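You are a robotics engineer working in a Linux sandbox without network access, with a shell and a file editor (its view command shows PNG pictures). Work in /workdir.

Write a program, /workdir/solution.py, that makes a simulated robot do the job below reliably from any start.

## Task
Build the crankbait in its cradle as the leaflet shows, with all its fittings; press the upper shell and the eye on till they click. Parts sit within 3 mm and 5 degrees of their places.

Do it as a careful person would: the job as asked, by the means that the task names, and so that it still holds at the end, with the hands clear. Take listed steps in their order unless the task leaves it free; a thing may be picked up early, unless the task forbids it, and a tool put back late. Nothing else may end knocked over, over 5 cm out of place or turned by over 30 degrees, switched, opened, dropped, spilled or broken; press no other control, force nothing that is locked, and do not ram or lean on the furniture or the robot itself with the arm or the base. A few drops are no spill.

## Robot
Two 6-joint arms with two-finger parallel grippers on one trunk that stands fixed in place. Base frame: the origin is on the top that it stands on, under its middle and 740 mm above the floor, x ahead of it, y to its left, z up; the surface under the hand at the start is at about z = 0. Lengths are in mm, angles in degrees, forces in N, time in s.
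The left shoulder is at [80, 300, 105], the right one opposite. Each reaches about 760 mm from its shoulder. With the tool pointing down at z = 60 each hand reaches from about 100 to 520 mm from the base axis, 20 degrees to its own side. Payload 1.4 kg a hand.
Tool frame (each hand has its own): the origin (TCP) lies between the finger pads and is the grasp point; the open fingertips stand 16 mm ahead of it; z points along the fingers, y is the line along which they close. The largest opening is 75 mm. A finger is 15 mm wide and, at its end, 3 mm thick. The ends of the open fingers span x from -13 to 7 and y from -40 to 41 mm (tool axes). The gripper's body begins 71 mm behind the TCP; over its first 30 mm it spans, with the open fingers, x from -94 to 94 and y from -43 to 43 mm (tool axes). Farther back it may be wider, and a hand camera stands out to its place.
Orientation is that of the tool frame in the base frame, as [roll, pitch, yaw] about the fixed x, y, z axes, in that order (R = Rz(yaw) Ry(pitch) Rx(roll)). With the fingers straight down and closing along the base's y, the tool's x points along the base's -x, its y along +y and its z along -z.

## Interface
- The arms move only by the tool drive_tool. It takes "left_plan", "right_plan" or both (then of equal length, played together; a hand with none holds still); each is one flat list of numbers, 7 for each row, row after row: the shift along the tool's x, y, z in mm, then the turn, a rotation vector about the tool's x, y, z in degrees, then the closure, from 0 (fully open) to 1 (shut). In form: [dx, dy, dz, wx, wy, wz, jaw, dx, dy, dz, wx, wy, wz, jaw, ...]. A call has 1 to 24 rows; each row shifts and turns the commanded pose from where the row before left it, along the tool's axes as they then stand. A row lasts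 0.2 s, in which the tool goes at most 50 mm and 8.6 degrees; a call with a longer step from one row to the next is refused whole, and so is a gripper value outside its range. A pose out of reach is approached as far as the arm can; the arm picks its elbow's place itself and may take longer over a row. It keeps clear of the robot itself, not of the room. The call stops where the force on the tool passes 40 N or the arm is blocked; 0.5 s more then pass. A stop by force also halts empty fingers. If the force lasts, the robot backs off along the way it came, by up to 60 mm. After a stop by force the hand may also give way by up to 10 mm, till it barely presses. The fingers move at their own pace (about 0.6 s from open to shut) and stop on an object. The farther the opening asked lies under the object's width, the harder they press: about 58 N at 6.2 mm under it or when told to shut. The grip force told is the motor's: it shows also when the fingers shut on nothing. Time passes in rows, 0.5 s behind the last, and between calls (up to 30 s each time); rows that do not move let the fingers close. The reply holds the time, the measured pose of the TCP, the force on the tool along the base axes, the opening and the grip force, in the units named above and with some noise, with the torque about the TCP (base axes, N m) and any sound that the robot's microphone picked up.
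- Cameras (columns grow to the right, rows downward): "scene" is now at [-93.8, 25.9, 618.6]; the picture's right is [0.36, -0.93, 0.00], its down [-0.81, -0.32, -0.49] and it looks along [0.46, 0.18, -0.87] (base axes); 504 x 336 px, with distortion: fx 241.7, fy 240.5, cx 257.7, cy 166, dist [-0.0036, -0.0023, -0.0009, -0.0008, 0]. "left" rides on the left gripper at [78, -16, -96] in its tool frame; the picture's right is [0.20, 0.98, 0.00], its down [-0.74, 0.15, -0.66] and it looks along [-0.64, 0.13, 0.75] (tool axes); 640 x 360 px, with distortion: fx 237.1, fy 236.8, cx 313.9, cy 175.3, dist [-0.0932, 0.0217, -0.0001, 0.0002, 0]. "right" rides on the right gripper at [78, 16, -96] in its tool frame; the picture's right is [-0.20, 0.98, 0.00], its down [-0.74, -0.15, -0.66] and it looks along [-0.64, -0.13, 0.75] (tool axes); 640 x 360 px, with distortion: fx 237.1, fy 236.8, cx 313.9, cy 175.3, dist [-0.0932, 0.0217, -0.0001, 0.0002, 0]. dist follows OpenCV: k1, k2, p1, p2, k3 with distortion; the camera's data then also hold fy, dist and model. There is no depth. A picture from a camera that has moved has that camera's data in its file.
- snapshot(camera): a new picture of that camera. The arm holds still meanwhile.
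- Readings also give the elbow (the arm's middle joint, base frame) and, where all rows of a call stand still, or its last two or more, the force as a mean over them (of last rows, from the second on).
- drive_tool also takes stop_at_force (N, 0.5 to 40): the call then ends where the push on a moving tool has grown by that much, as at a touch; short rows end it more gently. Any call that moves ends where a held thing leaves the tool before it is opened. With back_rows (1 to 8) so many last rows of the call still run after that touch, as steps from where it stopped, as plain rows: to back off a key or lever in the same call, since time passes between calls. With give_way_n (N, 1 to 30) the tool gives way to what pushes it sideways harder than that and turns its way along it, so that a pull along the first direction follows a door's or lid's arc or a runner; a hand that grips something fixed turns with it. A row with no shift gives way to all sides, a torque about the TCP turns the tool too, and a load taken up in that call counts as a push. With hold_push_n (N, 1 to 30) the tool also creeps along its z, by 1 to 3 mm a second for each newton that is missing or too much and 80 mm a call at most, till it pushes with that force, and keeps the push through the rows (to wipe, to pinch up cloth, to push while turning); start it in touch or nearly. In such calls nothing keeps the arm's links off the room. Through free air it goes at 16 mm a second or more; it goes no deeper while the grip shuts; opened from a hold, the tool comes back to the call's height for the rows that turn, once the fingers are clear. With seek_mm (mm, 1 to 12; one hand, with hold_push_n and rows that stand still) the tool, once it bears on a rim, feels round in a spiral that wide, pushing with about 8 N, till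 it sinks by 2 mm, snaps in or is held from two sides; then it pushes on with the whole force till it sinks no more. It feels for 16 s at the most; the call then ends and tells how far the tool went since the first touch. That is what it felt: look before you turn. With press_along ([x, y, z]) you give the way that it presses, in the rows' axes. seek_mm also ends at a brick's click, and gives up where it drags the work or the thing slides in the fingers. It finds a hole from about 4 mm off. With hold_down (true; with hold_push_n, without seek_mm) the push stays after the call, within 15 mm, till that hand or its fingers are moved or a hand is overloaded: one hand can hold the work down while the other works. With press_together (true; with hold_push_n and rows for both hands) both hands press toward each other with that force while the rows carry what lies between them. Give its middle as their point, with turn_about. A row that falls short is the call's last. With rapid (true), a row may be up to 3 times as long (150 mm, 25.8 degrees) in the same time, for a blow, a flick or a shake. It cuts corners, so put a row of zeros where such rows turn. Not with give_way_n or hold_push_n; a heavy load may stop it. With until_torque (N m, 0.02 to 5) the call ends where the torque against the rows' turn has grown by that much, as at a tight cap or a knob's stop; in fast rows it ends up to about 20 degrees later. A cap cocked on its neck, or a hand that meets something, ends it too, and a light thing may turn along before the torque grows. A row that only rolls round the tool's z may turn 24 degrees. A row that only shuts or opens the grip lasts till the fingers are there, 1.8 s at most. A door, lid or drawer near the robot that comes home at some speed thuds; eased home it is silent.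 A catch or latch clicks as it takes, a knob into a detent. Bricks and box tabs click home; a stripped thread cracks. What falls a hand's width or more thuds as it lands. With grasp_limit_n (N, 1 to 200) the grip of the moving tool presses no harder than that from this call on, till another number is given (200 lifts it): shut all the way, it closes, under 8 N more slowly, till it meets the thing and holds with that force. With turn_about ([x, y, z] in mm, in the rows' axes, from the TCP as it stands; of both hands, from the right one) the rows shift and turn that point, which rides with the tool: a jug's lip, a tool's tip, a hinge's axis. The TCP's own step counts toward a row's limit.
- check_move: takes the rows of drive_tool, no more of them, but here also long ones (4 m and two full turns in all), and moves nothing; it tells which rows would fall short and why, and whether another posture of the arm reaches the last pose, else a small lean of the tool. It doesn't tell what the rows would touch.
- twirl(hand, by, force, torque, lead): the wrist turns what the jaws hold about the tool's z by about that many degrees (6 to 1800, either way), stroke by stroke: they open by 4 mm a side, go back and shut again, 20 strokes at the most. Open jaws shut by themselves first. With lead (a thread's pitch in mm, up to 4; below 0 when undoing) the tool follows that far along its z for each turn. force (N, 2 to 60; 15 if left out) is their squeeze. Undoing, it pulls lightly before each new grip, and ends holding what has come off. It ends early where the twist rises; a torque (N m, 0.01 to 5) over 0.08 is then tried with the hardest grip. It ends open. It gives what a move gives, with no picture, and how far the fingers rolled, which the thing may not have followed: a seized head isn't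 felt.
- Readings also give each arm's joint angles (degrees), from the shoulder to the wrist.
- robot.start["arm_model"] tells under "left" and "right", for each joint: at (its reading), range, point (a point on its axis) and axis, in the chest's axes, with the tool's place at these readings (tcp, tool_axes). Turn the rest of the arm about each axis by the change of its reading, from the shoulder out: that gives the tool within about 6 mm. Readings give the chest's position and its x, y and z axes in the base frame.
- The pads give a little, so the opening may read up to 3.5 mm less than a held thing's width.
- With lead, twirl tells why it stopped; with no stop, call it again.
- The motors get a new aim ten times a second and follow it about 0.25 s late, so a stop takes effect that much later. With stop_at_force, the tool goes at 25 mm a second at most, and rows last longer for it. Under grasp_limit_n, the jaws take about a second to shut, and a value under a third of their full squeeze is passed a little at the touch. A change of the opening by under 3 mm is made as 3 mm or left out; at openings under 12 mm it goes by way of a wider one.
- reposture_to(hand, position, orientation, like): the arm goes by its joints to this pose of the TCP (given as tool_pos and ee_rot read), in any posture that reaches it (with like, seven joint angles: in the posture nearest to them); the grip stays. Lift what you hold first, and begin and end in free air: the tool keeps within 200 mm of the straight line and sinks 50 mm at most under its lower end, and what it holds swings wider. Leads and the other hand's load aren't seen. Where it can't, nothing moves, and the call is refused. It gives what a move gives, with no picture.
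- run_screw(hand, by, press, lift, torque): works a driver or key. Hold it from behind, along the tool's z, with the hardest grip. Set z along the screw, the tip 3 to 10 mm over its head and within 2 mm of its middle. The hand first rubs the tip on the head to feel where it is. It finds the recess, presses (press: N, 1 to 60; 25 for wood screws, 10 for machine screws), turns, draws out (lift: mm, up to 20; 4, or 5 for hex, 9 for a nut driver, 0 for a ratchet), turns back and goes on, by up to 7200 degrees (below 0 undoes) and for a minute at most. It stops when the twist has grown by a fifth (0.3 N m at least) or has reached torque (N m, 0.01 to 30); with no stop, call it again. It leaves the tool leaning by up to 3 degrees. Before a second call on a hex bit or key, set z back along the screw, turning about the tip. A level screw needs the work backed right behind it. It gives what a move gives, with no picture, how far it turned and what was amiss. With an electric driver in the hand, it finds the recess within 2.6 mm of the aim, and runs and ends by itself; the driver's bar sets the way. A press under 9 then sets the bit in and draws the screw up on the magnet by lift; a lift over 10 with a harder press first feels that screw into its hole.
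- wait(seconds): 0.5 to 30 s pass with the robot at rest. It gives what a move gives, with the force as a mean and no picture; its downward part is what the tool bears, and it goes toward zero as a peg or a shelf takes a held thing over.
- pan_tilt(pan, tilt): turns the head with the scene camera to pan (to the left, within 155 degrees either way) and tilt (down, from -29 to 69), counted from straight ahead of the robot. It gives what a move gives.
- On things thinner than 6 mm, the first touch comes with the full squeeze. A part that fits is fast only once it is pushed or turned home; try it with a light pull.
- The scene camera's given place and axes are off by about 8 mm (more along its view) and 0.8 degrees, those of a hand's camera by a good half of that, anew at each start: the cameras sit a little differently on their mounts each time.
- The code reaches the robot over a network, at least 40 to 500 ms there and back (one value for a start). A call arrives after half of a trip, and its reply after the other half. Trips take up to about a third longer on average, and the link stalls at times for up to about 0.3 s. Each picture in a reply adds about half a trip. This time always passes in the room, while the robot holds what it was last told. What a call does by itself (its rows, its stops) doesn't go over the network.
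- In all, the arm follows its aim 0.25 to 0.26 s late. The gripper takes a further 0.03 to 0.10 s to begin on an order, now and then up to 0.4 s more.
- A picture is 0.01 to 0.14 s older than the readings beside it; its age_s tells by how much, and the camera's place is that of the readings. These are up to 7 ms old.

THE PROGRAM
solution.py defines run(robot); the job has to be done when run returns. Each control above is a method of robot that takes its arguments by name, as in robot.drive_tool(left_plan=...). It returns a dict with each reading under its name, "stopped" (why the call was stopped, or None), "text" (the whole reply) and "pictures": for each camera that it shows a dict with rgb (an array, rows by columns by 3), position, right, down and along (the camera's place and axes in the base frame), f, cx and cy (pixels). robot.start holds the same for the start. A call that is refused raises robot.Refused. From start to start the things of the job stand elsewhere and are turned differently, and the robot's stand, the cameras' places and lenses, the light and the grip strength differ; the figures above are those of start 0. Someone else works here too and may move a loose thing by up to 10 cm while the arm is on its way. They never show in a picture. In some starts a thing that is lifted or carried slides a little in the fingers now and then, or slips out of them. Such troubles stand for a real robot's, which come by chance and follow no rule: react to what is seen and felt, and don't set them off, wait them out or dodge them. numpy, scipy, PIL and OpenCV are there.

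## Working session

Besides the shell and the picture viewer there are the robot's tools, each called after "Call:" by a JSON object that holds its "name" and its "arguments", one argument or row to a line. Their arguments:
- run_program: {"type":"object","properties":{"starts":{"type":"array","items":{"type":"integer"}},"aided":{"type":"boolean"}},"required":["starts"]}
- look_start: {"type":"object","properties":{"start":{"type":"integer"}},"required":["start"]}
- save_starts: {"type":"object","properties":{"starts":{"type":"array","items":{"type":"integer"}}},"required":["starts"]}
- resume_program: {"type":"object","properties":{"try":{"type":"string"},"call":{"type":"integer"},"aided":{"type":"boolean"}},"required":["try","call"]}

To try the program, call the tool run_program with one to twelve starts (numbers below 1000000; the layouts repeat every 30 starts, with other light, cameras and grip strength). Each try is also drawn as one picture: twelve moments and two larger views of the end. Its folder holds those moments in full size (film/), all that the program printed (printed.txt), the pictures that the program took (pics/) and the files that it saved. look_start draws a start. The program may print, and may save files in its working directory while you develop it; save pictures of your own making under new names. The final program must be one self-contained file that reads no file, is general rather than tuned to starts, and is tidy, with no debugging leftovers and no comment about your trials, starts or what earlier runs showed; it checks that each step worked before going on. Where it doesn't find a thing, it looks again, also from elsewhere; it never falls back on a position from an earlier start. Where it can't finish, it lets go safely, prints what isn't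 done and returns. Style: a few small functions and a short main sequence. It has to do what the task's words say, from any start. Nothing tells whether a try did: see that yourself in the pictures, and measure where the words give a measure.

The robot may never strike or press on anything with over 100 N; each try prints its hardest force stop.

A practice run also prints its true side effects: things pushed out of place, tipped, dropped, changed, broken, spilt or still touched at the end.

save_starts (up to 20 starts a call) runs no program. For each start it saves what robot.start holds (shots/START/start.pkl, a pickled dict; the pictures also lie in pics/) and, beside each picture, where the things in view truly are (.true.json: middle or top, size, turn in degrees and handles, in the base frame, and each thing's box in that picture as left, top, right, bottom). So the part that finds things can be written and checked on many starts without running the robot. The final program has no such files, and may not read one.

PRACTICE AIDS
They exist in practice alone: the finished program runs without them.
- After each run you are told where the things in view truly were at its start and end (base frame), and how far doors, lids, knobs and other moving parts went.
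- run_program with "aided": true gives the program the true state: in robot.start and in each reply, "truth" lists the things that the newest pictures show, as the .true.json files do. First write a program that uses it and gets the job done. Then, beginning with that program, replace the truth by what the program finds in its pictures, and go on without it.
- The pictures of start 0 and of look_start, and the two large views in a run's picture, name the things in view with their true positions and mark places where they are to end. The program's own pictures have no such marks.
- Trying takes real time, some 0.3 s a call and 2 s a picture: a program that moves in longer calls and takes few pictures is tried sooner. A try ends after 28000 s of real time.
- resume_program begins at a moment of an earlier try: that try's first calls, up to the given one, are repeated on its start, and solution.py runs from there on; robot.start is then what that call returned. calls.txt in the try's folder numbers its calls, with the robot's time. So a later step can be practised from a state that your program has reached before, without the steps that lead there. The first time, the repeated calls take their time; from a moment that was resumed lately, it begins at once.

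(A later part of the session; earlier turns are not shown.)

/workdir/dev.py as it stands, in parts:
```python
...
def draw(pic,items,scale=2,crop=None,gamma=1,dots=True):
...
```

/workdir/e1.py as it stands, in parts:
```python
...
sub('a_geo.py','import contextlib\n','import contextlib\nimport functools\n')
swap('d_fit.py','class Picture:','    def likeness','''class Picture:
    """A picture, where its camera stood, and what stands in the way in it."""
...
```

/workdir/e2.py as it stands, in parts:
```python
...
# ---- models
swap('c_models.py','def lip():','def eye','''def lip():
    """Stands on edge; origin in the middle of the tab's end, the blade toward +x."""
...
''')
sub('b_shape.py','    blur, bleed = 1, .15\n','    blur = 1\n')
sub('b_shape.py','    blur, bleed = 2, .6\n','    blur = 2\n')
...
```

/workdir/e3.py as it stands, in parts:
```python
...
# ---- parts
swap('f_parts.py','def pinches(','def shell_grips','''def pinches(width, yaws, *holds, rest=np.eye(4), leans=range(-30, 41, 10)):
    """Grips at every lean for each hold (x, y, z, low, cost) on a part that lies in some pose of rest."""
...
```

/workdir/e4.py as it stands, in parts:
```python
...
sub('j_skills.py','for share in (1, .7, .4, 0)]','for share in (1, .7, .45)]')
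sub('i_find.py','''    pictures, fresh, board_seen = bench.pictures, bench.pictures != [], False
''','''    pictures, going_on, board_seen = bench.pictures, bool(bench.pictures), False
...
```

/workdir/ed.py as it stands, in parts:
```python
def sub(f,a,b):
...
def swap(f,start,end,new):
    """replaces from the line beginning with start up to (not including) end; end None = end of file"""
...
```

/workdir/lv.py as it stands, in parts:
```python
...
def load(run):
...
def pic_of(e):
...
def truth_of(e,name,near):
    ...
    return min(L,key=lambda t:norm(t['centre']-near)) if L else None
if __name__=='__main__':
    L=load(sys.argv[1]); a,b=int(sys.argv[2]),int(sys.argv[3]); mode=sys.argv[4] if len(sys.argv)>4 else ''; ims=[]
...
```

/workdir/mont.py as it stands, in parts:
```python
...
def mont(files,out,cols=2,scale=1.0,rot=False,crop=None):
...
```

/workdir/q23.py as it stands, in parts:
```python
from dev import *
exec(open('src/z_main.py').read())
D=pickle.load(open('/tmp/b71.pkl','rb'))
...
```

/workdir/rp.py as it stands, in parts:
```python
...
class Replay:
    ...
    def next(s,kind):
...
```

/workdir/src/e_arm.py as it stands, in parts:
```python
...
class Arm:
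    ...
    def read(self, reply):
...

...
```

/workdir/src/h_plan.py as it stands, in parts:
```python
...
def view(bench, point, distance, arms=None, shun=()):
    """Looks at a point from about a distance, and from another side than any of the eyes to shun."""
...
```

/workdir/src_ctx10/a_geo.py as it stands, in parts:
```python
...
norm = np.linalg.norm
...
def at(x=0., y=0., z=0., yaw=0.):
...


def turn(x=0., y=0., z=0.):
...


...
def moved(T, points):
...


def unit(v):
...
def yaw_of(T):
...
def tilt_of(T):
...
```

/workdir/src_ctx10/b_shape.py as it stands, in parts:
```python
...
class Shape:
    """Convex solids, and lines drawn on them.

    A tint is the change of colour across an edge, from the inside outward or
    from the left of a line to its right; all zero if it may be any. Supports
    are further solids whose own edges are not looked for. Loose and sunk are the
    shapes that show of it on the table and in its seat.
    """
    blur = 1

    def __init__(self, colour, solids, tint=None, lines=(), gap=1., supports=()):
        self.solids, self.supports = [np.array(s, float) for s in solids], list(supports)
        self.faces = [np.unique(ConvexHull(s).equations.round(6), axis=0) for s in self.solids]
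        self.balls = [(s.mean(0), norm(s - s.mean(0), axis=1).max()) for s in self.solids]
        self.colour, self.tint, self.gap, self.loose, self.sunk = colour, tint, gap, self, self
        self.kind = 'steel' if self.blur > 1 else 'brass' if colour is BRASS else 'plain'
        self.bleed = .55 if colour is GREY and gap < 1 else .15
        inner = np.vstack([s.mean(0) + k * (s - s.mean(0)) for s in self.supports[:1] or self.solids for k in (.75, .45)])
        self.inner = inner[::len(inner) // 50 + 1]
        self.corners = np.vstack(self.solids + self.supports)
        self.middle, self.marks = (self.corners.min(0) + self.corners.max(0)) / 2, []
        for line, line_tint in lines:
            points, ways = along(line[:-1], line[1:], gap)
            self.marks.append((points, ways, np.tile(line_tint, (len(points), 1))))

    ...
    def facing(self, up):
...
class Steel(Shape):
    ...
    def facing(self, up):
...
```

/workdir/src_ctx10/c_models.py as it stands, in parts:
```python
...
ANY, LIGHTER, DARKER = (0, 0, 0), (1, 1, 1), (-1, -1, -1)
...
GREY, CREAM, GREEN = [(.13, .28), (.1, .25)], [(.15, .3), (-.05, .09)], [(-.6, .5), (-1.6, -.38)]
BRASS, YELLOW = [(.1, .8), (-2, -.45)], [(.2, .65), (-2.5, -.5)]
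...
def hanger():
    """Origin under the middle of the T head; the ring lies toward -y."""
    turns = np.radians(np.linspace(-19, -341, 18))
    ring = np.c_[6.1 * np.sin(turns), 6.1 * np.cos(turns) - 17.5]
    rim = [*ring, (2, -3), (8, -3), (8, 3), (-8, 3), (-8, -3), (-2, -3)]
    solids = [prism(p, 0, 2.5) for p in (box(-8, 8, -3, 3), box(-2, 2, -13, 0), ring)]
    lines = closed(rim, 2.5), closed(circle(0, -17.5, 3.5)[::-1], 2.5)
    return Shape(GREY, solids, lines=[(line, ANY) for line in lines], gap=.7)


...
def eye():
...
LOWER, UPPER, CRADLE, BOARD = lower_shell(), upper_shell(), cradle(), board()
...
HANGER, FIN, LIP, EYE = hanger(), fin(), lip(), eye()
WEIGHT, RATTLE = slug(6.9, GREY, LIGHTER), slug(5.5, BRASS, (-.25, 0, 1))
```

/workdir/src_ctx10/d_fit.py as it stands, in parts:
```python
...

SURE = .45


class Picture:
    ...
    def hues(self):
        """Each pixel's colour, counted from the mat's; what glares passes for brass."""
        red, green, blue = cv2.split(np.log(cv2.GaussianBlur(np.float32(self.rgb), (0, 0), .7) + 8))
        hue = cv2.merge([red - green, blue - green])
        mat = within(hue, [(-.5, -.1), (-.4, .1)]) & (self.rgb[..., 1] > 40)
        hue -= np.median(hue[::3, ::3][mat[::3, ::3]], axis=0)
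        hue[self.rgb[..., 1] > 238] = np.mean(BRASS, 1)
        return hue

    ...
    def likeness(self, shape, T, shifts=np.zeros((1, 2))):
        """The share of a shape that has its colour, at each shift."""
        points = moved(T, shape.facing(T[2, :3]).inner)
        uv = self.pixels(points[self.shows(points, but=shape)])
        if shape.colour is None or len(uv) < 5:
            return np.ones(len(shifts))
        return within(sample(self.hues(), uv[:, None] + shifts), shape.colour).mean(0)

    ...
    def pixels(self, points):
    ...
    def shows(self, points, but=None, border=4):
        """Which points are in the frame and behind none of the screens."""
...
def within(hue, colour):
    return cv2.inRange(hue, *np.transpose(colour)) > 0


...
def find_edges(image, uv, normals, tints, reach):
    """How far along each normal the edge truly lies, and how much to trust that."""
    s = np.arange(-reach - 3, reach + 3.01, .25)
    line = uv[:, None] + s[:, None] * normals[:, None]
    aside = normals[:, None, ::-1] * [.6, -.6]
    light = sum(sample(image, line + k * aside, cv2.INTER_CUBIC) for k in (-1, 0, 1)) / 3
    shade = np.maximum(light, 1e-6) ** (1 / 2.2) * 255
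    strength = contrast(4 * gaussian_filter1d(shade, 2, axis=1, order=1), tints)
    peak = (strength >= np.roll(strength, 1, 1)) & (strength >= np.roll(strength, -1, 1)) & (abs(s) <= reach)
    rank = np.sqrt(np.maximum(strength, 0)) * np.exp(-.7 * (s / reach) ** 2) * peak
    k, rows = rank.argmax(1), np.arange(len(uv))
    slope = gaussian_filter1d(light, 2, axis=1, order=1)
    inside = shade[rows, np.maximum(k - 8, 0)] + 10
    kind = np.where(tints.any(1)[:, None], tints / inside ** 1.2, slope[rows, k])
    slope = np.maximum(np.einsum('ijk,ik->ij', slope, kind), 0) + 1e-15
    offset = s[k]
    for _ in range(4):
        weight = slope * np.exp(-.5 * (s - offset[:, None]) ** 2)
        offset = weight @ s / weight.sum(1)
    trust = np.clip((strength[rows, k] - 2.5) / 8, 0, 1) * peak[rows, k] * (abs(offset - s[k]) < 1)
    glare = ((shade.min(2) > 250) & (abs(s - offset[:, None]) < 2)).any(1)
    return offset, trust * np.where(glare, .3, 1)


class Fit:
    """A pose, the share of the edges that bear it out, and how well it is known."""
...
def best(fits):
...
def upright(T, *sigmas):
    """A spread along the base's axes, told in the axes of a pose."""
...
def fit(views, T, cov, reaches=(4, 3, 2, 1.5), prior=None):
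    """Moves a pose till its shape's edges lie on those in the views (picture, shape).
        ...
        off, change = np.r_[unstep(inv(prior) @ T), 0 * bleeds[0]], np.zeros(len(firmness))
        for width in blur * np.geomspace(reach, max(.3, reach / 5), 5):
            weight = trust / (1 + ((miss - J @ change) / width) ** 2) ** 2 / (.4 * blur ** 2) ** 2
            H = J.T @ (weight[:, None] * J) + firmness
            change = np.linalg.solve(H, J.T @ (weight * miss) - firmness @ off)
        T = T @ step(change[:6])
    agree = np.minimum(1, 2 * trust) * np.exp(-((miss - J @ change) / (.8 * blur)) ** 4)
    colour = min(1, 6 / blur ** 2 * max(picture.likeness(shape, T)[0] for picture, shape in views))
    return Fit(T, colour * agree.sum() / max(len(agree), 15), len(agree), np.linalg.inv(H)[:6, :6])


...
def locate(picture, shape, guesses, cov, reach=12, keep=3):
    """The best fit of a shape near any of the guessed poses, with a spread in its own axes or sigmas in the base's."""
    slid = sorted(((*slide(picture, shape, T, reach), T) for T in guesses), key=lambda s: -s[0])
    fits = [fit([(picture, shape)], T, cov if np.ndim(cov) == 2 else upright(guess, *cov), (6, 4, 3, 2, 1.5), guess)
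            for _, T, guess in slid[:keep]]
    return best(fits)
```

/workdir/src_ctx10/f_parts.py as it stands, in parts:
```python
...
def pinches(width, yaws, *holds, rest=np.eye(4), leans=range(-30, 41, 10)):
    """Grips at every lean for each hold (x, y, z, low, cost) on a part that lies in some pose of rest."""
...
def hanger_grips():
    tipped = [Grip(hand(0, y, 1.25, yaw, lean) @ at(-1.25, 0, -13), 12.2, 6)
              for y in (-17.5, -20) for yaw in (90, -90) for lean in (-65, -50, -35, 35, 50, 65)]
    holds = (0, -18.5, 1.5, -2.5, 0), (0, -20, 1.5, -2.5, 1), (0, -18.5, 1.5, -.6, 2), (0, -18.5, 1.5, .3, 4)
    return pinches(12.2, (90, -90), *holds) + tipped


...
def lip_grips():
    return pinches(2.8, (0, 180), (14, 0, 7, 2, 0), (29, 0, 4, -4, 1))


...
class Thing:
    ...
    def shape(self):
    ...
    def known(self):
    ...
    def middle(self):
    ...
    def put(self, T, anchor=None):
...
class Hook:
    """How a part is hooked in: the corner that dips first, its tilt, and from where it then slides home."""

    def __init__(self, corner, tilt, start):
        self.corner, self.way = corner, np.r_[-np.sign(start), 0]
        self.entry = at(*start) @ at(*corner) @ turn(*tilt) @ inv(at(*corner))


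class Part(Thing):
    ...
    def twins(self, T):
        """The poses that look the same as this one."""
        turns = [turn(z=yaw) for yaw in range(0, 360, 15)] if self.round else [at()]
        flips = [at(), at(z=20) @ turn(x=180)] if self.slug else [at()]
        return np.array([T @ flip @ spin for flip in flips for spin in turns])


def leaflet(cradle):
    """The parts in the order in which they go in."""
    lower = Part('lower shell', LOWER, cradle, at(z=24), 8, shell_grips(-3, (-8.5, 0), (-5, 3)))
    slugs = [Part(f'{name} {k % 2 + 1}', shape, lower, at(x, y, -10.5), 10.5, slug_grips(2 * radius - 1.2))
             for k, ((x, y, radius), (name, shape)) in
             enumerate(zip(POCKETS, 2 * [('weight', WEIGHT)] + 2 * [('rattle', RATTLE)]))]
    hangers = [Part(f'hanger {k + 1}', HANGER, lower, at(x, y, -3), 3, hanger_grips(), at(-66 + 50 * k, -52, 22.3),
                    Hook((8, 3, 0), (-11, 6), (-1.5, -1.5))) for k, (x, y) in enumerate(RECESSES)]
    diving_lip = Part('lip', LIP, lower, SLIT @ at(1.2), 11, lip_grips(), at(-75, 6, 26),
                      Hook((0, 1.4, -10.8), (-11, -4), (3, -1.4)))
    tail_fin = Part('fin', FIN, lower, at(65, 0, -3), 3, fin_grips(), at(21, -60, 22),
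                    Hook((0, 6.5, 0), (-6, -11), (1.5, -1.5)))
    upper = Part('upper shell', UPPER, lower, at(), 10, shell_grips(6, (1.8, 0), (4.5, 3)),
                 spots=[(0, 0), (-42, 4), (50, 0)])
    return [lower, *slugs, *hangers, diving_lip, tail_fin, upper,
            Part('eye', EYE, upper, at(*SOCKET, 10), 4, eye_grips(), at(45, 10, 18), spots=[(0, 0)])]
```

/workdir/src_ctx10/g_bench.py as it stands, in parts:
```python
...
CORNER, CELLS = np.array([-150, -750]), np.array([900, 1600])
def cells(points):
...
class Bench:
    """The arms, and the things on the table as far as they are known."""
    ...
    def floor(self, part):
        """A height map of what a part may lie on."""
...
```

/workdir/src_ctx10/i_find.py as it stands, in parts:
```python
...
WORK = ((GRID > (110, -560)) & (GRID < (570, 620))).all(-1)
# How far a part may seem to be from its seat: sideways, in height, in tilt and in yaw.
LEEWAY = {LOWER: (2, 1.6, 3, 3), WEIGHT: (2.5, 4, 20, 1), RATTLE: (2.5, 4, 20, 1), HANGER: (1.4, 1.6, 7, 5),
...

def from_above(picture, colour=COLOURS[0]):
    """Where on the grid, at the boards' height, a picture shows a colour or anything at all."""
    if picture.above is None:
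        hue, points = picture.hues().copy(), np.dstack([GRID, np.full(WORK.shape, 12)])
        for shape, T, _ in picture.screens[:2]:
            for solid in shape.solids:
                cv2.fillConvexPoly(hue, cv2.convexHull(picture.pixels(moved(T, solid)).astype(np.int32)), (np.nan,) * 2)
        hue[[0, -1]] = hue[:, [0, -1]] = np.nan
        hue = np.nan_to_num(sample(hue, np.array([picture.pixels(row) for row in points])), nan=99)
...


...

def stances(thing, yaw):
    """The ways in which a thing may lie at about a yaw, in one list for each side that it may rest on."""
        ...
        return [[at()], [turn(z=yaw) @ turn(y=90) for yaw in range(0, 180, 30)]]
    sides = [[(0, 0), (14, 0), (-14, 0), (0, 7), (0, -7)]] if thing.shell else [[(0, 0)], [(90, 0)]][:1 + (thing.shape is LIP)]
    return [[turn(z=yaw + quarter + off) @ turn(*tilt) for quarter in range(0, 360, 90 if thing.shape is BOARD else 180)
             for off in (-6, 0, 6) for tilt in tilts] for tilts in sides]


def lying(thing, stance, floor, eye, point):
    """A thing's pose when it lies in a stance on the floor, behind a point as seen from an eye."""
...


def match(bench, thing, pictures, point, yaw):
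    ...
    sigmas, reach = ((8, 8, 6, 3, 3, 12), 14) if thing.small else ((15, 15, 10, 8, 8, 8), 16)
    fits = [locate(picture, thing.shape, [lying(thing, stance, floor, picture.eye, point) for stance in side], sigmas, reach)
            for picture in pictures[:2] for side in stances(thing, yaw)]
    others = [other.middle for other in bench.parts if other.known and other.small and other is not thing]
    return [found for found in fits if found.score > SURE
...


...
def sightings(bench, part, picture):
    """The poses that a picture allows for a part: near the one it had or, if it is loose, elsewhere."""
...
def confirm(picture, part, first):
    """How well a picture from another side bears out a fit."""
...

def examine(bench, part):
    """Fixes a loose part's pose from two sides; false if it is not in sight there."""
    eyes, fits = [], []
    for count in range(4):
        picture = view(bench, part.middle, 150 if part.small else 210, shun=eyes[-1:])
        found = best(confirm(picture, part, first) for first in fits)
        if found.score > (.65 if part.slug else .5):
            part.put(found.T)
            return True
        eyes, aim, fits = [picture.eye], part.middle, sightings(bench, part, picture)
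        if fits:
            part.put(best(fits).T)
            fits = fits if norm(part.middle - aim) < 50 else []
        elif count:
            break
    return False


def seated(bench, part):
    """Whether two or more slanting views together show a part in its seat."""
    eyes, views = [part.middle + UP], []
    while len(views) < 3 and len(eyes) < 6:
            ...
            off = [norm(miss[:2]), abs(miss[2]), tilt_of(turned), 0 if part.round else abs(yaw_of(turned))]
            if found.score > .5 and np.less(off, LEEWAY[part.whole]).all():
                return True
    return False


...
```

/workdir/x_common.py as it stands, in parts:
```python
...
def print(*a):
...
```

```bash
cd /workdir && cp -r src src_ctx11 && cat > e5.py <<'E'
from ed import *
# ---- shapes and fitting
sub('b_shape.py',"    blur = 1\n","    blur, least, mirror = 1, 15, False\n")
sub('b_shape.py',"self.bleed = .55 if colour is GREY and gap < 1 else .15","self.bleed = .55 if colour in (GREY, BRASS) and gap < 1 else .15")
sub('c_models.py',"""    return Shape(GREY, solids, lines=[(line, ANY) for line in lines], gap=.7)
""","""    shape = Shape(GREY, solids, lines=[(line, ANY) for line in lines], gap=.7)
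    shape.least, shape.mirror = 80, True
    return shape
""")
sub('d_fit.py','''"""Each pixel's colour, counted from the mat's; what glares passes for brass."""''','''"""Each pixel's colour, counted from the mat's."""''')
sub('d_fit.py',"hue[self.rgb[..., 1] > 238] = np.mean(BRASS, 1)","hue[self.rgb[..., 1] > 238] = GLARE")
sub('d_fit.py',"SURE = .45\n","SURE, GLARE = .45, 5\n")
sub('d_fit.py',"""    return cv2.inRange(hue, *np.transpose(colour)) > 0
""",'''    """Which hues are of a colour; glare passes for that of a metal."""
    glare = (colour in (GREY, BRASS)) & (abs(hue[..., 1] - GLARE) < 3)
    return (cv2.inRange(hue, *np.transpose(colour)) > 0) | glare
''')
sub('d_fit.py',"if shape.colour is None or len(uv) < 5:","if shape.colour is None or len(uv) < 5 or shape.mirror and 25 < tilt_of(T) < 55:")
sub('d_fit.py',"max(len(agree), 15)","max(len(agree), views[0][1].least)")
swap('d_fit.py',"    fits = [fit([(picture, shape)], T, cov if np.ndim",None,"""    fits = [(fit([(picture, shape)], T, cov if np.ndim(cov) == 2 else upright(guess, *cov), (6, 4, 3, 2, 1.5), guess), guess)
            for _, T, guess in slid[:keep]]
    return best([Fit(guesses[0], cov=np.eye(6)), *(found for found, guess in fits if found.T[2, :3] @ guess[2, :3] > .93)])
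""")
# ---- parts
sub('f_parts.py',"holds = (0, -18.5, 1.5, -2.5, 0), (0, -20, 1.5, -2.5, 1), (0, -18.5, 1.5, -.6, 2), (0, -18.5, 1.5, .3, 4)",
 "holds = [(0, y, 1.5, low, cost) for y, low, cost in\n             [(-21.5, -2.5, 0), (-20, -2.5, 1), (-18.5, -2.5, 3), (-20, -.6, 3), (-19, .3, 5)]]")
sub('f_parts.py',"""    return pinches(2.8, (0, 180), (14, 0, 7, 2, 0), (29, 0, 4, -4, 1))
""","""    fallen = [grip for side in (1, -1) for sense in (1, -1) for grip in
              pinches(46.6, [90 * side * sense], (23.3, -7 * side, 1.4, .3, 20), rest=at(z=1.4) @ turn(x=90 * side),
                      leans=sense * np.array([35, 42, 50]))]
    return pinches(2.8, (0, 180), (14, 0, 7, 2, 0), (29, 0, 4, -4, 1)) + fallen
""")
sub('f_parts.py','''    """How a part is hooked in: the corner that dips first, its tilt, and from where it then slides home."""

    def __init__(self, corner, tilt, start):
        self.corner, self.way = corner, np.r_[-np.sign(start), 0]
''','''    """How a part is hooked in: the corner that dips first, its tilt, from where it slides home, and how near."""

    def __init__(self, corner, tilt, start, leeway):
        self.corner, self.way, self.leeway = corner, np.r_[-np.sign(start), 0], leeway
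''')
sub('f_parts.py',"(-11, 6), (-1.5, -1.5))","(-11, 6), (-3, -2), 1.15)")
sub('f_parts.py',"(-11, -4), (3, -1.4))","(-11, -4), (3, -1.4), 3.5)")
sub('f_parts.py',"(-6, -11), (1.5, -1.5))","(-6, -11), (2, -3), 2.3)")
sub('f_parts.py',"flips = [at(), at(z=20) @ turn(x=180)] if self.slug else [at()]","flips = [at(), at(z=20 * self.slug) @ turn(x=180)] if self.slug or self.shape is LIP else [at()]")
# ---- finder
swap('i_find.py',"# How far a part may seem","\n\ndef from_above","""# How far a part may seem to be from its seat (sideways, in height, in tilt and in yaw), and the least score there.
LEEWAY = {LOWER: (2, 1.6, 3, 3, .5), WEIGHT: (2.5, 4, 20, 1, .8), RATTLE: (2.5, 4, 20, 1, .8),
          HANGER: (1.4, 1.6, 7, 5, .62), LIP: (2.4, 1.8, 4.5, 4.5, .5), FIN: (1.8, 1.3, 3, 4, .5),
          UPPER: (2.5, 3.8, 3, 3, .42), EYE: (2, 3.6, 14, 1, .45)}
""")
sub('i_find.py',"""            if found.score > .5 and np.less(off, LEEWAY[part.whole]).all():
""","""            if np.less(off, LEEWAY[part.whole][:4]).all() and found.score > LEEWAY[part.whole][4]:
""")
swap('i_find.py',"    sides = [[(0, 0), (14, 0)","    return [[turn(z=yaw + quarter","""    askew = [[(0, 0), (14, 0), (-14, 0), (0, 7), (0, -7)]]
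    sides = {LOWER: askew, UPPER: askew, LIP: [[(0, 0)], [(90, 0)]], FIN: [[(0, 0)], [(0, 14), (0, -14)]],
             HANGER: [[(0, 0)], [(40, 0), (-40, 0)]]}.get(thing.shape, [[(0, 0)]])
""")
E
python3 e5.py && cat > q25.py <<'E'
"""hanger finder on logged examine views"""
from lv import *
exec(open('src/z_main.py').read())
def bench_at(L,e):
    class R: start=L[0]['start']
    b=Bench(R); b.boards=np.zeros(CELLS//2,bool); p=next(p for p in b.parts if p.name==e['tag'])
    for t in b.things:
        if t.name in e['T']:
            t.put(e['T'][t.name],t.host if t in b.parts and b.parts.index(t)<b.parts.index(p) else None)
            if t in b.parts: t.placed=b.parts.index(t)<b.parts.index(p)
    return b,p
def pic_for(b,e):
    p=pic_of(e); p.screens=p.screens[:2]+[(t.shape,t.T,-1 if t.shape in (LOWER,UPPER) else .5) for t in b.known()]; return p
if __name__=='__main__':
  L=load(sys.argv[1]); a,z=int(sys.argv[2]),int(sys.argv[3]); ims=[]
  for e in L:
    if e['kind']=='look' and a<=e['n']<=z and e['tag'] in e['T'] and 'examine' in e['where']:
        b,p=bench_at(L,e); pic=pic_for(b,e); fits=sorted(sightings(b,p,pic),key=lambda f:-f.score); t=truth_of(e,e['tag'],p.middle)
        print(e['n'],'was',p.middle.round(),'true',t and (np.round(t['centre']),t['yaw'],t['tilt']),' | '.join('%s y%d t%d s%.2f n%d'%(moved(f.T,p.shape.middle).round(),yaw_of(f.T),tilt_of(f.T),f.score,f.count) for f in fits[:3]))
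        im=draw(pic,[(p.shape,fits[0].T)] if fits else [],2,(pic.pixels(moved(fits[0].T,p.shape.middle) if fits else p.middle),160,110),.8); cv2.putText(im,str(e['n']),(3,14),0,.5,(0,255,255),1); ims.append(im)
  mont(ims[:20],'v/a.png',5)
E
python3 q25.py 022_start65 340 368 | cut -c1-220; python3 q25.py 022_start72 330 404 | cut -c1-220; python3 q25.py 022_start67 325 398 | cut -c1-220
```

```text
340 was [340. 151.  22.] true (array([341., 153.,  20.]), 87.0, 43) [341. 152.  20.] y86 t42 s0.71 n166 | [339. 151.  25.] y84 t8 s0.55 n166
342 was [339. 151.  25.] true (array([341., 153.,  20.]), 87.0, 43) [340. 152.  23.] y87 t36 s0.73 n166 | [332. 152.  33.] y87 t6 s0.61 n166 | [332. 152.  33.] y87 t4 s0.53 n166
348 was [338. 152.  23.] true (array([341., 153.,  20.]), 87.0, 43) [359. 290.  23.] y176 t44 s0.81 n166 | [347.  67.  24.] y-2 t58 s0.73 n166 | [336. 152.  33.] y85 t38 s0.61 n166
350 was [337. 148.  31.] true (array([341., 153.,  20.]), 87.0, 43) [279. 274.  18.] y86 t49 s1.00 n166
352 was [288. 301.  13.] true (array([341., 153.,  20.]), 87.0, 43) 
354 was [289. 306.  16.] true (array([341., 153.,  20.]), 87.0, 43) [276. 327.  32.] y143 t48 s0.51 n166 | [328. 229.  21.] y-16 t39 s0.48 n50 | [355. 193.   3.] y170 t4 s0.46 n81
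357 was [291. 308.   7.] true (array([341., 153.,  20.]), 87.0, 43) [291. 307.   6.] y-162 t94 s1.00 n166
360 was [291. 307.   6.] true (array([341., 153.,  20.]), 87.0, 43) [288. 296.  23.] y177 t49 s0.88 n166
363 was [300. 307.   6.] true (array([341., 153.,  20.]), 87.0, 43) [297. 308.   7.] y165 t85 s0.52 n67
365 was [100. 276.  12.] true (array([341., 153.,  20.]), 87.0, 43) [253.  77.  14.] y-93 t46 s1.00 n166
367 was [356.  71.   9.] true (array([341., 153.,  20.]), 87.0, 43) [351.  64.  12.] y175 t40 s0.47 n166 | [352.  65.   6.] y172 t1 s0.46 n166
332 was [313.   6.  24.] true (array([311.,   4.,  23.]), -82.0, 0) [313.   6.  23.] y-80 t0 s0.62 n166 | [313.   6.  22.] y-80 t0 s0.62 n166 | [314.   8.  32.] y-83 t31 s0.51 n166
335 was [ 462. -102.   17.] true (array([319., -46.,  23.]), -82.0, 0) [458. -59.  18.] y158 t41 s0.50 n108 | [ 466. -105.   28.] y56 t46 s0.49 n166
337 was [ 464. -107.    5.] true (array([319., -46.,  23.]), -82.0, 0) [446. -60.  37.] y-143 t36 s0.55 n166 | [ 460. -104.   28.] y-167 t41 s0.47 n166 | [451. -99.  19.] y-121 t52 s0.47 n112
340 was [ 465. -107.   11.] true (array([319., -46.,  23.]), -82.0, 0) [ 468. -105.   27.] y-131 t38 s0.53 n166 | [459. -64.  23.] y92 t39 s0.47 n166 | [ 466. -109.   16.] y-170 t42 s0.46 n119
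342 was [ 464. -106.   16.] true (array([319., -46.,  23.]), -82.0, 0) [312.   8.  22.] y-80 t0 s0.94 n166
375 was [313.   6.  24.] true (array([311.,   4.,  23.]), -82.0, 0) [312.   6.  22.] y-81 t0 s0.61 n166 | [312.   6.  22.] y-81 t0 s0.61 n166 | [312.   6.  23.] y-81 t1 s0.61 n166
377 was [453. -15.  12.] true (array([319., -46.,  23.]), -82.0, 0) [311.   7.  21.] y-80 t1 s0.70 n166 | [448. -15.  18.] y109 t45 s0.52 n103 | [324.  -1.  34.] y-78 t43 s0.51 n166
379 was [449. -12.   6.] true (array([319., -46.,  23.]), -82.0, 0) [446. -13.  28.] y-145 t44 s0.68 n166 | [441.  27.  26.] y33 t41 s0.62 n166 | [437. -11.  17.] y99 t46 s0.53 n137
381 was [447. -14.  17.] true (array([319., -46.,  23.]), -82.0, 0) [311.   7.  21.] y-80 t1 s0.71 n166 | [451. -16.  28.] y-20 t41 s0.56 n166 | [449. -16.  25.] y23 t39 s0.50 n117
383 was [313.   7.  22.] true (array([311.,   4.,  23.]), -82.0, 0) [312.   6.  23.] y-80 t2 s0.60 n166 | [312.   6.  23.] y-81 t1 s0.60 n166 | [312.   6.  23.] y-81 t1 s0.60 n166
385 was [449. -19.  13.] true (array([319., -46.,  23.]), -82.0, 0) [311.   7.  22.] y-80 t1 s0.70 n166 | [449. -17.  27.] y25 t41 s0.56 n166 | [450. -16.  25.] y5 t39 s0.52 n166
387 was [448. -17.   8.] true (array([319., -46.,  23.]), -82.0, 0) [444.  -1.  17.] y-154 t51 s0.75 n114
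390 was [451. -18.  13.] true (array([319., -46.,  23.]), -82.0, 0) [312.   7.  23.] y-80 t0 s0.94 n166
392 was [450. -17.  11.] true (array([319., -46.,  23.]), -82.0, 0) [439.  -7.  20.] y27 t46 s0.63 n103 | [444. -15.  19.] y-168 t9 s0.49 n166
395 was [450. -18.  15.] true (array([319., -46.,  23.]), -82.0, 0) [311.   7.  22.] y-80 t1 s0.91 n166
398 was [457. -60.   5.] true (array([319., -46.,  23.]), -82.0, 0) [311.   8.  22.] y-81 t0 s0.98 n166
401 was [449. -15.  13.] true (array([319., -46.,  23.]), -82.0, 0) [313.   6.  24.] y-80 t0 s0.91 n166
403 was [313.   6.  24.] true (array([311.,   4.,  23.]), -82.0, 0) [312.   6.  23.] y-81 t0 s0.99 n166
325 was [294. 106.  12.] true (array([282., 102.,  22.]), -8.0, 0) [288.  99.  23.] y-7 t2 s0.97 n166 | [289.  99.  36.] y-7 t28 s0.79 n166
327 was [288.  99.  23.] true (array([282., 102.,  22.]), -8.0, 0) [289.  99.  21.] y-8 t1 s0.99 n90
341 was [289.  98.  25.] true (array([282.,  99.,  20.]), -7.0, 43) [172. 167.  24.] y-98 t54 s0.61 n166 | [288.  96.  17.] y-4 t37 s0.58 n100 | [289.  97.  34.] y-7 t8 s0.55 n166
343 was [289.  97.  34.] true (array([282.,  99.,  20.]), -7.0, 43) [304.  93.  13.] y4 t53 s0.93 n166
374 was [174. 189.   6.] true (array([239., 104.,  22.]), -8.0, 0) [253.  79.  -0.] y171 t11 s0.48 n166
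376 was [253.  79.  -0.] true (array([239., 104.,  22.]), -8.0, 0) [249.  85.  15.] y169 t7 s0.53 n166 | [252.  66.  17.] y142 t38 s0.46 n166
378 was [270.  87.  16.] true (array([282.,  99.,  20.]), -7.0, 43) 
380 was [409. 140.   6.] true (array([282.,  99.,  20.]), -7.0, 43) [106. 236.  -0.] y-65 t30 s1.00 n166
382 was [398.  67.   6.] true (array([282.,  99.,  20.]), -7.0, 43) [171. 100.  23.] y-98 t36 s0.99 n166
384 was [395.  65.   8.] true (array([282.,  99.,  20.]), -7.0, 43) [392. 136.  23.] y-7 t37 s0.81 n166
387 was [396.  69.   4.] true (array([282.,  99.,  20.]), -7.0, 43) [396.  74.   6.] y-88 t91 s0.84 n67
389 was [396.  74.   6.] true (array([282.,  99.,  20.]), -7.0, 43) [384.  68.  24.] y-6 t58 s0.83 n166
392 was [398.  80.   2.] true (array([282.,  99.,  20.]), -7.0, 43) [397.  81.   2.] y-93 t90 s0.57 n58
394 was [398.  80.   2.] true (array([282.,  99.,  20.]), -7.0, 43) [ 411. -121.   18.] y9 t45 s0.56 n136
396 was [401.  76.   0.] true (array([282.,  99.,  20.]), -7.0, 43) 
398 was [396.  76.  -3.] true (array([282.,  99.,  20.]), -7.0, 43) [383.  83.  24.] y-97 t46 s1.00 n166
```

```bash
cd /workdir && cat > q26.py <<'E'
from q25 import *
ims=[]
for run,ns in [('022_start65',(333,335,338,340,342,345,348,350)),('022_start67',(341,343,376,378)),('022_start72',(329,332,375,383,403))]:
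  L=load(run)
  for e in L:
    if e['kind']=='look' and e['n'] in ns:
        pic=pic_of(e); c={'5':(340,152,21),'7':(289,97,20),'2':(312,6,23)}[run[-1]]
        im=draw(pic,[],3,(pic.pixels(np.array(c,float)),90,70),.9); cv2.putText(im,run[-2:]+':'+str(e['n']),(3,14),0,.5,(0,255,255),1); ims.append(im)
mont(ims,'v/a.png',6)
E
python3 q26.py
```

```text
(no output)
```

View /workdir/v/a.png

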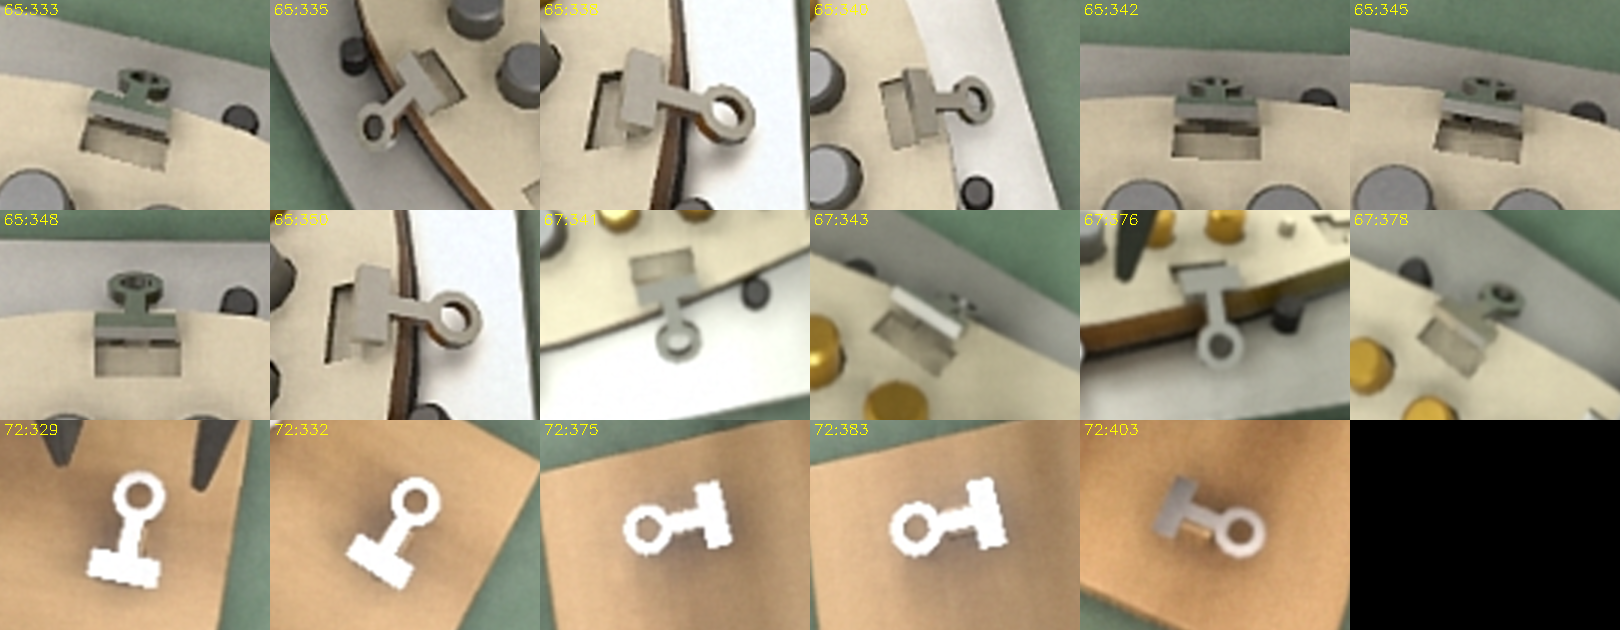

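```bash
cd /workdir && cat > e6.py <<'E'
from ed import *
sub('d_fit.py',"trust * np.where(glare, .3, 1)","trust * np.where(glare, .45, 1)")
swap('d_fit.py','        """The share of a shape that has its colour, at each shift."""',"        return within(sample","""        \"\"\"The share of a shape that has its colour, at each shift. A tipped mirror has any, unless seen edge-on.\"\"\"
        points = moved(T, shape.facing(T[2, :3]).inner)
        uv = self.pixels(points[self.shows(points, but=shape)])
        if shape.mirror and tilt_of(T) > 25:
            return np.full(len(shifts), float(unit(self.eye - T[:3, 3]) @ T[:3, 2] > .6))
        if shape.colour is None or len(uv) < 5:
            return np.ones(len(shifts))
""")
swap('i_find.py',"def stances(","def lying(",'''def stances(thing, yaw, uneven):
    """The ways in which a thing may lie at about a yaw, in one list for each side that it may rest on."""
    if thing.round:
        return [[at()], [turn(z=yaw) @ turn(y=90) for yaw in range(0, 180, 30)]]
    flat, askew = [(0, 0)], [(0, 0), (14, 0), (-14, 0), (0, 7), (0, -7)]
    sides = {LOWER: [askew], UPPER: [askew], LIP: [flat, [(90, 0)]], FIN: [askew if uneven else flat],
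             HANGER: [flat, [(40, 0), (-40, 0)]][:1 + uneven]}.get(thing.shape, [flat])
    return [[turn(z=yaw + quarter + off) @ turn(*tilt) for quarter in range(0, 360, 90 if thing.shape is BOARD else 180)
             for off in (-6, 0, 6) for tilt in tilts] for tilts in sides]


''')
swap('i_find.py',"    fits = [locate(picture, thing.shape, [lying","    others = [other.middle","""    uneven = int(np.ptp(floor[cells(outline)]) > 8)
    fits = [locate(picture, thing.shape, [lying(thing, stance, floor, picture.eye, point) for stance in side], sigmas, reach)
            for picture in pictures[:2] for side in stances(thing, yaw, uneven)]
""")
swap('i_find.py',"def examine(","def seated(",'''def examine(bench, part):
    """Fixes a loose part's pose from two sides; false if it is not in sight there."""
    eyes, fits, blank = [], [], 0
    while len(eyes) < 5 and blank < 2 + bool(fits):
        aim = part.middle
        picture = view(bench, aim, 150 if part.small else 210, shun=eyes[-2:])
        found = best(confirm(picture, part, first) for first in fits)
        if found.score > (.65 if part.slug or part.shape is HANGER else .5):
            part.put(found.T)
            return True
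        eyes.append(picture.eye)
        new = sightings(bench, part, picture)
        fits, blank = [first for first in fits[-4:] if first.score > .55] + new, blank + (not new)
        if fits:
            part.put(best(fits).T)
        if norm(part.middle - aim) > 50:
            fits = []
    return False


''')
E
python3 e6.py; python3 q25.py 022_start65 340 368 | cut -c1-220; python3 q25.py 022_start72 330 404 | cut -c1-220; python3 q25.py 022_start67 325 398 | cut -c1-220
```

```text
340 was [340. 151.  22.] true (array([341., 153.,  20.]), 87.0, 43) [341. 152.  20.] y86 t42 s0.71 n166 | [339. 151.  25.] y84 t8 s0.55 n166
342 was [339. 151.  25.] true (array([341., 153.,  20.]), 87.0, 43) [332. 152.  33.] y87 t6 s0.61 n166 | [ 432. -177.   18.] y172 t4 s0.61 n166 | [332. 152.  33.] y87 t4 s0.53 n166
348 was [338. 152.  23.] true (array([341., 153.,  20.]), 87.0, 43) [335. 152.  37.] y86 t46 s0.60 n166 | [337. 148.  31.] y-90 t4 s0.51 n166
350 was [337. 148.  31.] true (array([341., 153.,  20.]), 87.0, 43) [344. 139.  37.] y93 t35 s0.53 n166 | [337. 150.  22.] y81 t0 s0.50 n82
352 was [288. 301.  13.] true (array([341., 153.,  20.]), 87.0, 43) 
354 was [289. 306.  16.] true (array([341., 153.,  20.]), 87.0, 43) [279. 319.  16.] y109 t41 s0.47 n166 | [355. 193.   3.] y170 t4 s0.46 n81
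357 was [291. 308.   7.] true (array([341., 153.,  20.]), 87.0, 43) [533. 343.  -2.] y18 t7 s0.59 n166
360 was [291. 307.   6.] true (array([341., 153.,  20.]), 87.0, 43) 
363 was [300. 307.   6.] true (array([341., 153.,  20.]), 87.0, 43) 
365 was [100. 276.  12.] true (array([341., 153.,  20.]), 87.0, 43) 
367 was [356.  71.   9.] true (array([341., 153.,  20.]), 87.0, 43) [351.  64.  12.] y175 t40 s0.47 n166 | [352.  65.   6.] y172 t1 s0.46 n166
332 was [313.   6.  24.] true (array([311.,   4.,  23.]), -82.0, 0) [313.   6.  23.] y-80 t1 s0.90 n166
335 was [ 462. -102.   17.] true (array([319., -46.,  23.]), -82.0, 0) 
337 was [ 464. -107.    5.] true (array([319., -46.,  23.]), -82.0, 0) [ 456. -102.   26.] y-136 t13 s0.47 n166
340 was [ 465. -107.   11.] true (array([319., -46.,  23.]), -82.0, 0) 
342 was [ 464. -106.   16.] true (array([319., -46.,  23.]), -82.0, 0) [312.   8.  22.] y-80 t0 s0.98 n166
375 was [313.   6.  24.] true (array([311.,   4.,  23.]), -82.0, 0) [312.   6.  23.] y-81 t0 s0.90 n166 | [312.   6.  23.] y-81 t1 s0.90 n166
377 was [453. -15.  12.] true (array([319., -46.,  23.]), -82.0, 0) [311.   7.  22.] y-80 t1 s0.92 n166
379 was [449. -12.   6.] true (array([319., -46.,  23.]), -82.0, 0) [447. -14.  17.] y-152 t8 s0.52 n166 | [442.  31.  19.] y34 t6 s0.50 n166 | [446.  -9.  16.] y113 t4 s0.49 n148
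381 was [447. -14.  17.] true (array([319., -46.,  23.]), -82.0, 0) [311.   7.  21.] y-80 t1 s0.93 n166
383 was [313.   7.  22.] true (array([311.,   4.,  23.]), -82.0, 0) [312.   6.  23.] y-81 t1 s0.89 n166 | [312.   6.  23.] y-80 t2 s0.89 n166
385 was [449. -19.  13.] true (array([319., -46.,  23.]), -82.0, 0) [311.   7.  22.] y-80 t1 s0.92 n166
387 was [448. -17.   8.] true (array([319., -46.,  23.]), -82.0, 0) [450. -11.  18.] y33 t9 s0.53 n166 | [449. -13.  18.] y-154 t2 s0.46 n166
390 was [451. -18.  13.] true (array([319., -46.,  23.]), -82.0, 0) [312.   7.  23.] y-80 t0 s0.98 n166
392 was [450. -17.  11.] true (array([319., -46.,  23.]), -82.0, 0) [442.  31.  18.] y44 t8 s0.53 n166 | [444. -15.  19.] y-168 t9 s0.49 n166
395 was [450. -18.  15.] true (array([319., -46.,  23.]), -82.0, 0) [311.   7.  22.] y-80 t1 s0.98 n166
398 was [457. -60.   5.] true (array([319., -46.,  23.]), -82.0, 0) [311.   8.  22.] y-81 t0 s0.99 n166
401 was [449. -15.  13.] true (array([319., -46.,  23.]), -82.0, 0) [313.   6.  24.] y-80 t0 s0.91 n166
403 was [313.   6.  24.] true (array([311.,   4.,  23.]), -82.0, 0) [312.   6.  23.] y-81 t0 s0.99 n166
325 was [294. 106.  12.] true (array([282., 102.,  22.]), -8.0, 0) [288.  99.  23.] y-7 t2 s0.97 n166 | [289.  99.  36.] y-7 t28 s0.79 n166
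327 was [288.  99.  23.] true (array([282., 102.,  22.]), -8.0, 0) [289.  99.  21.] y-8 t1 s0.99 n90
341 was [289.  98.  25.] true (array([282.,  99.,  20.]), -7.0, 43) [288.  96.  17.] y-4 t37 s0.60 n100 | [289.  97.  34.] y-7 t7 s0.57 n166 | [289.  98.  32.] y-7 t3 s0.56 n166
343 was [289.  97.  34.] true (array([282.,  99.,  20.]), -7.0, 43) 
374 was [174. 189.   6.] true (array([239., 104.,  22.]), -8.0, 0) [253.  79.  -0.] y171 t11 s0.48 n166
376 was [253.  79.  -0.] true (array([239., 104.,  22.]), -8.0, 0) [249.  85.  15.] y170 t7 s0.55 n166
378 was [270.  87.  16.] true (array([282.,  99.,  20.]), -7.0, 43) 
380 was [409. 140.   6.] true (array([282.,  99.,  20.]), -7.0, 43) 
382 was [398.  67.   6.] true (array([282.,  99.,  20.]), -7.0, 43) 
384 was [395.  65.   8.] true (array([282.,  99.,  20.]), -7.0, 43) 
387 was [396.  69.   4.] true (array([282.,  99.,  20.]), -7.0, 43) 
389 was [396.  74.   6.] true (array([282.,  99.,  20.]), -7.0, 43) 
392 was [398.  80.   2.] true (array([282.,  99.,  20.]), -7.0, 43) 
394 was [398.  80.   2.] true (array([282.,  99.,  20.]), -7.0, 43) 
396 was [401.  76.   0.] true (array([282.,  99.,  20.]), -7.0, 43) 
398 was [396.  76.  -3.] true (array([282.,  99.,  20.]), -7.0, 43) 
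```

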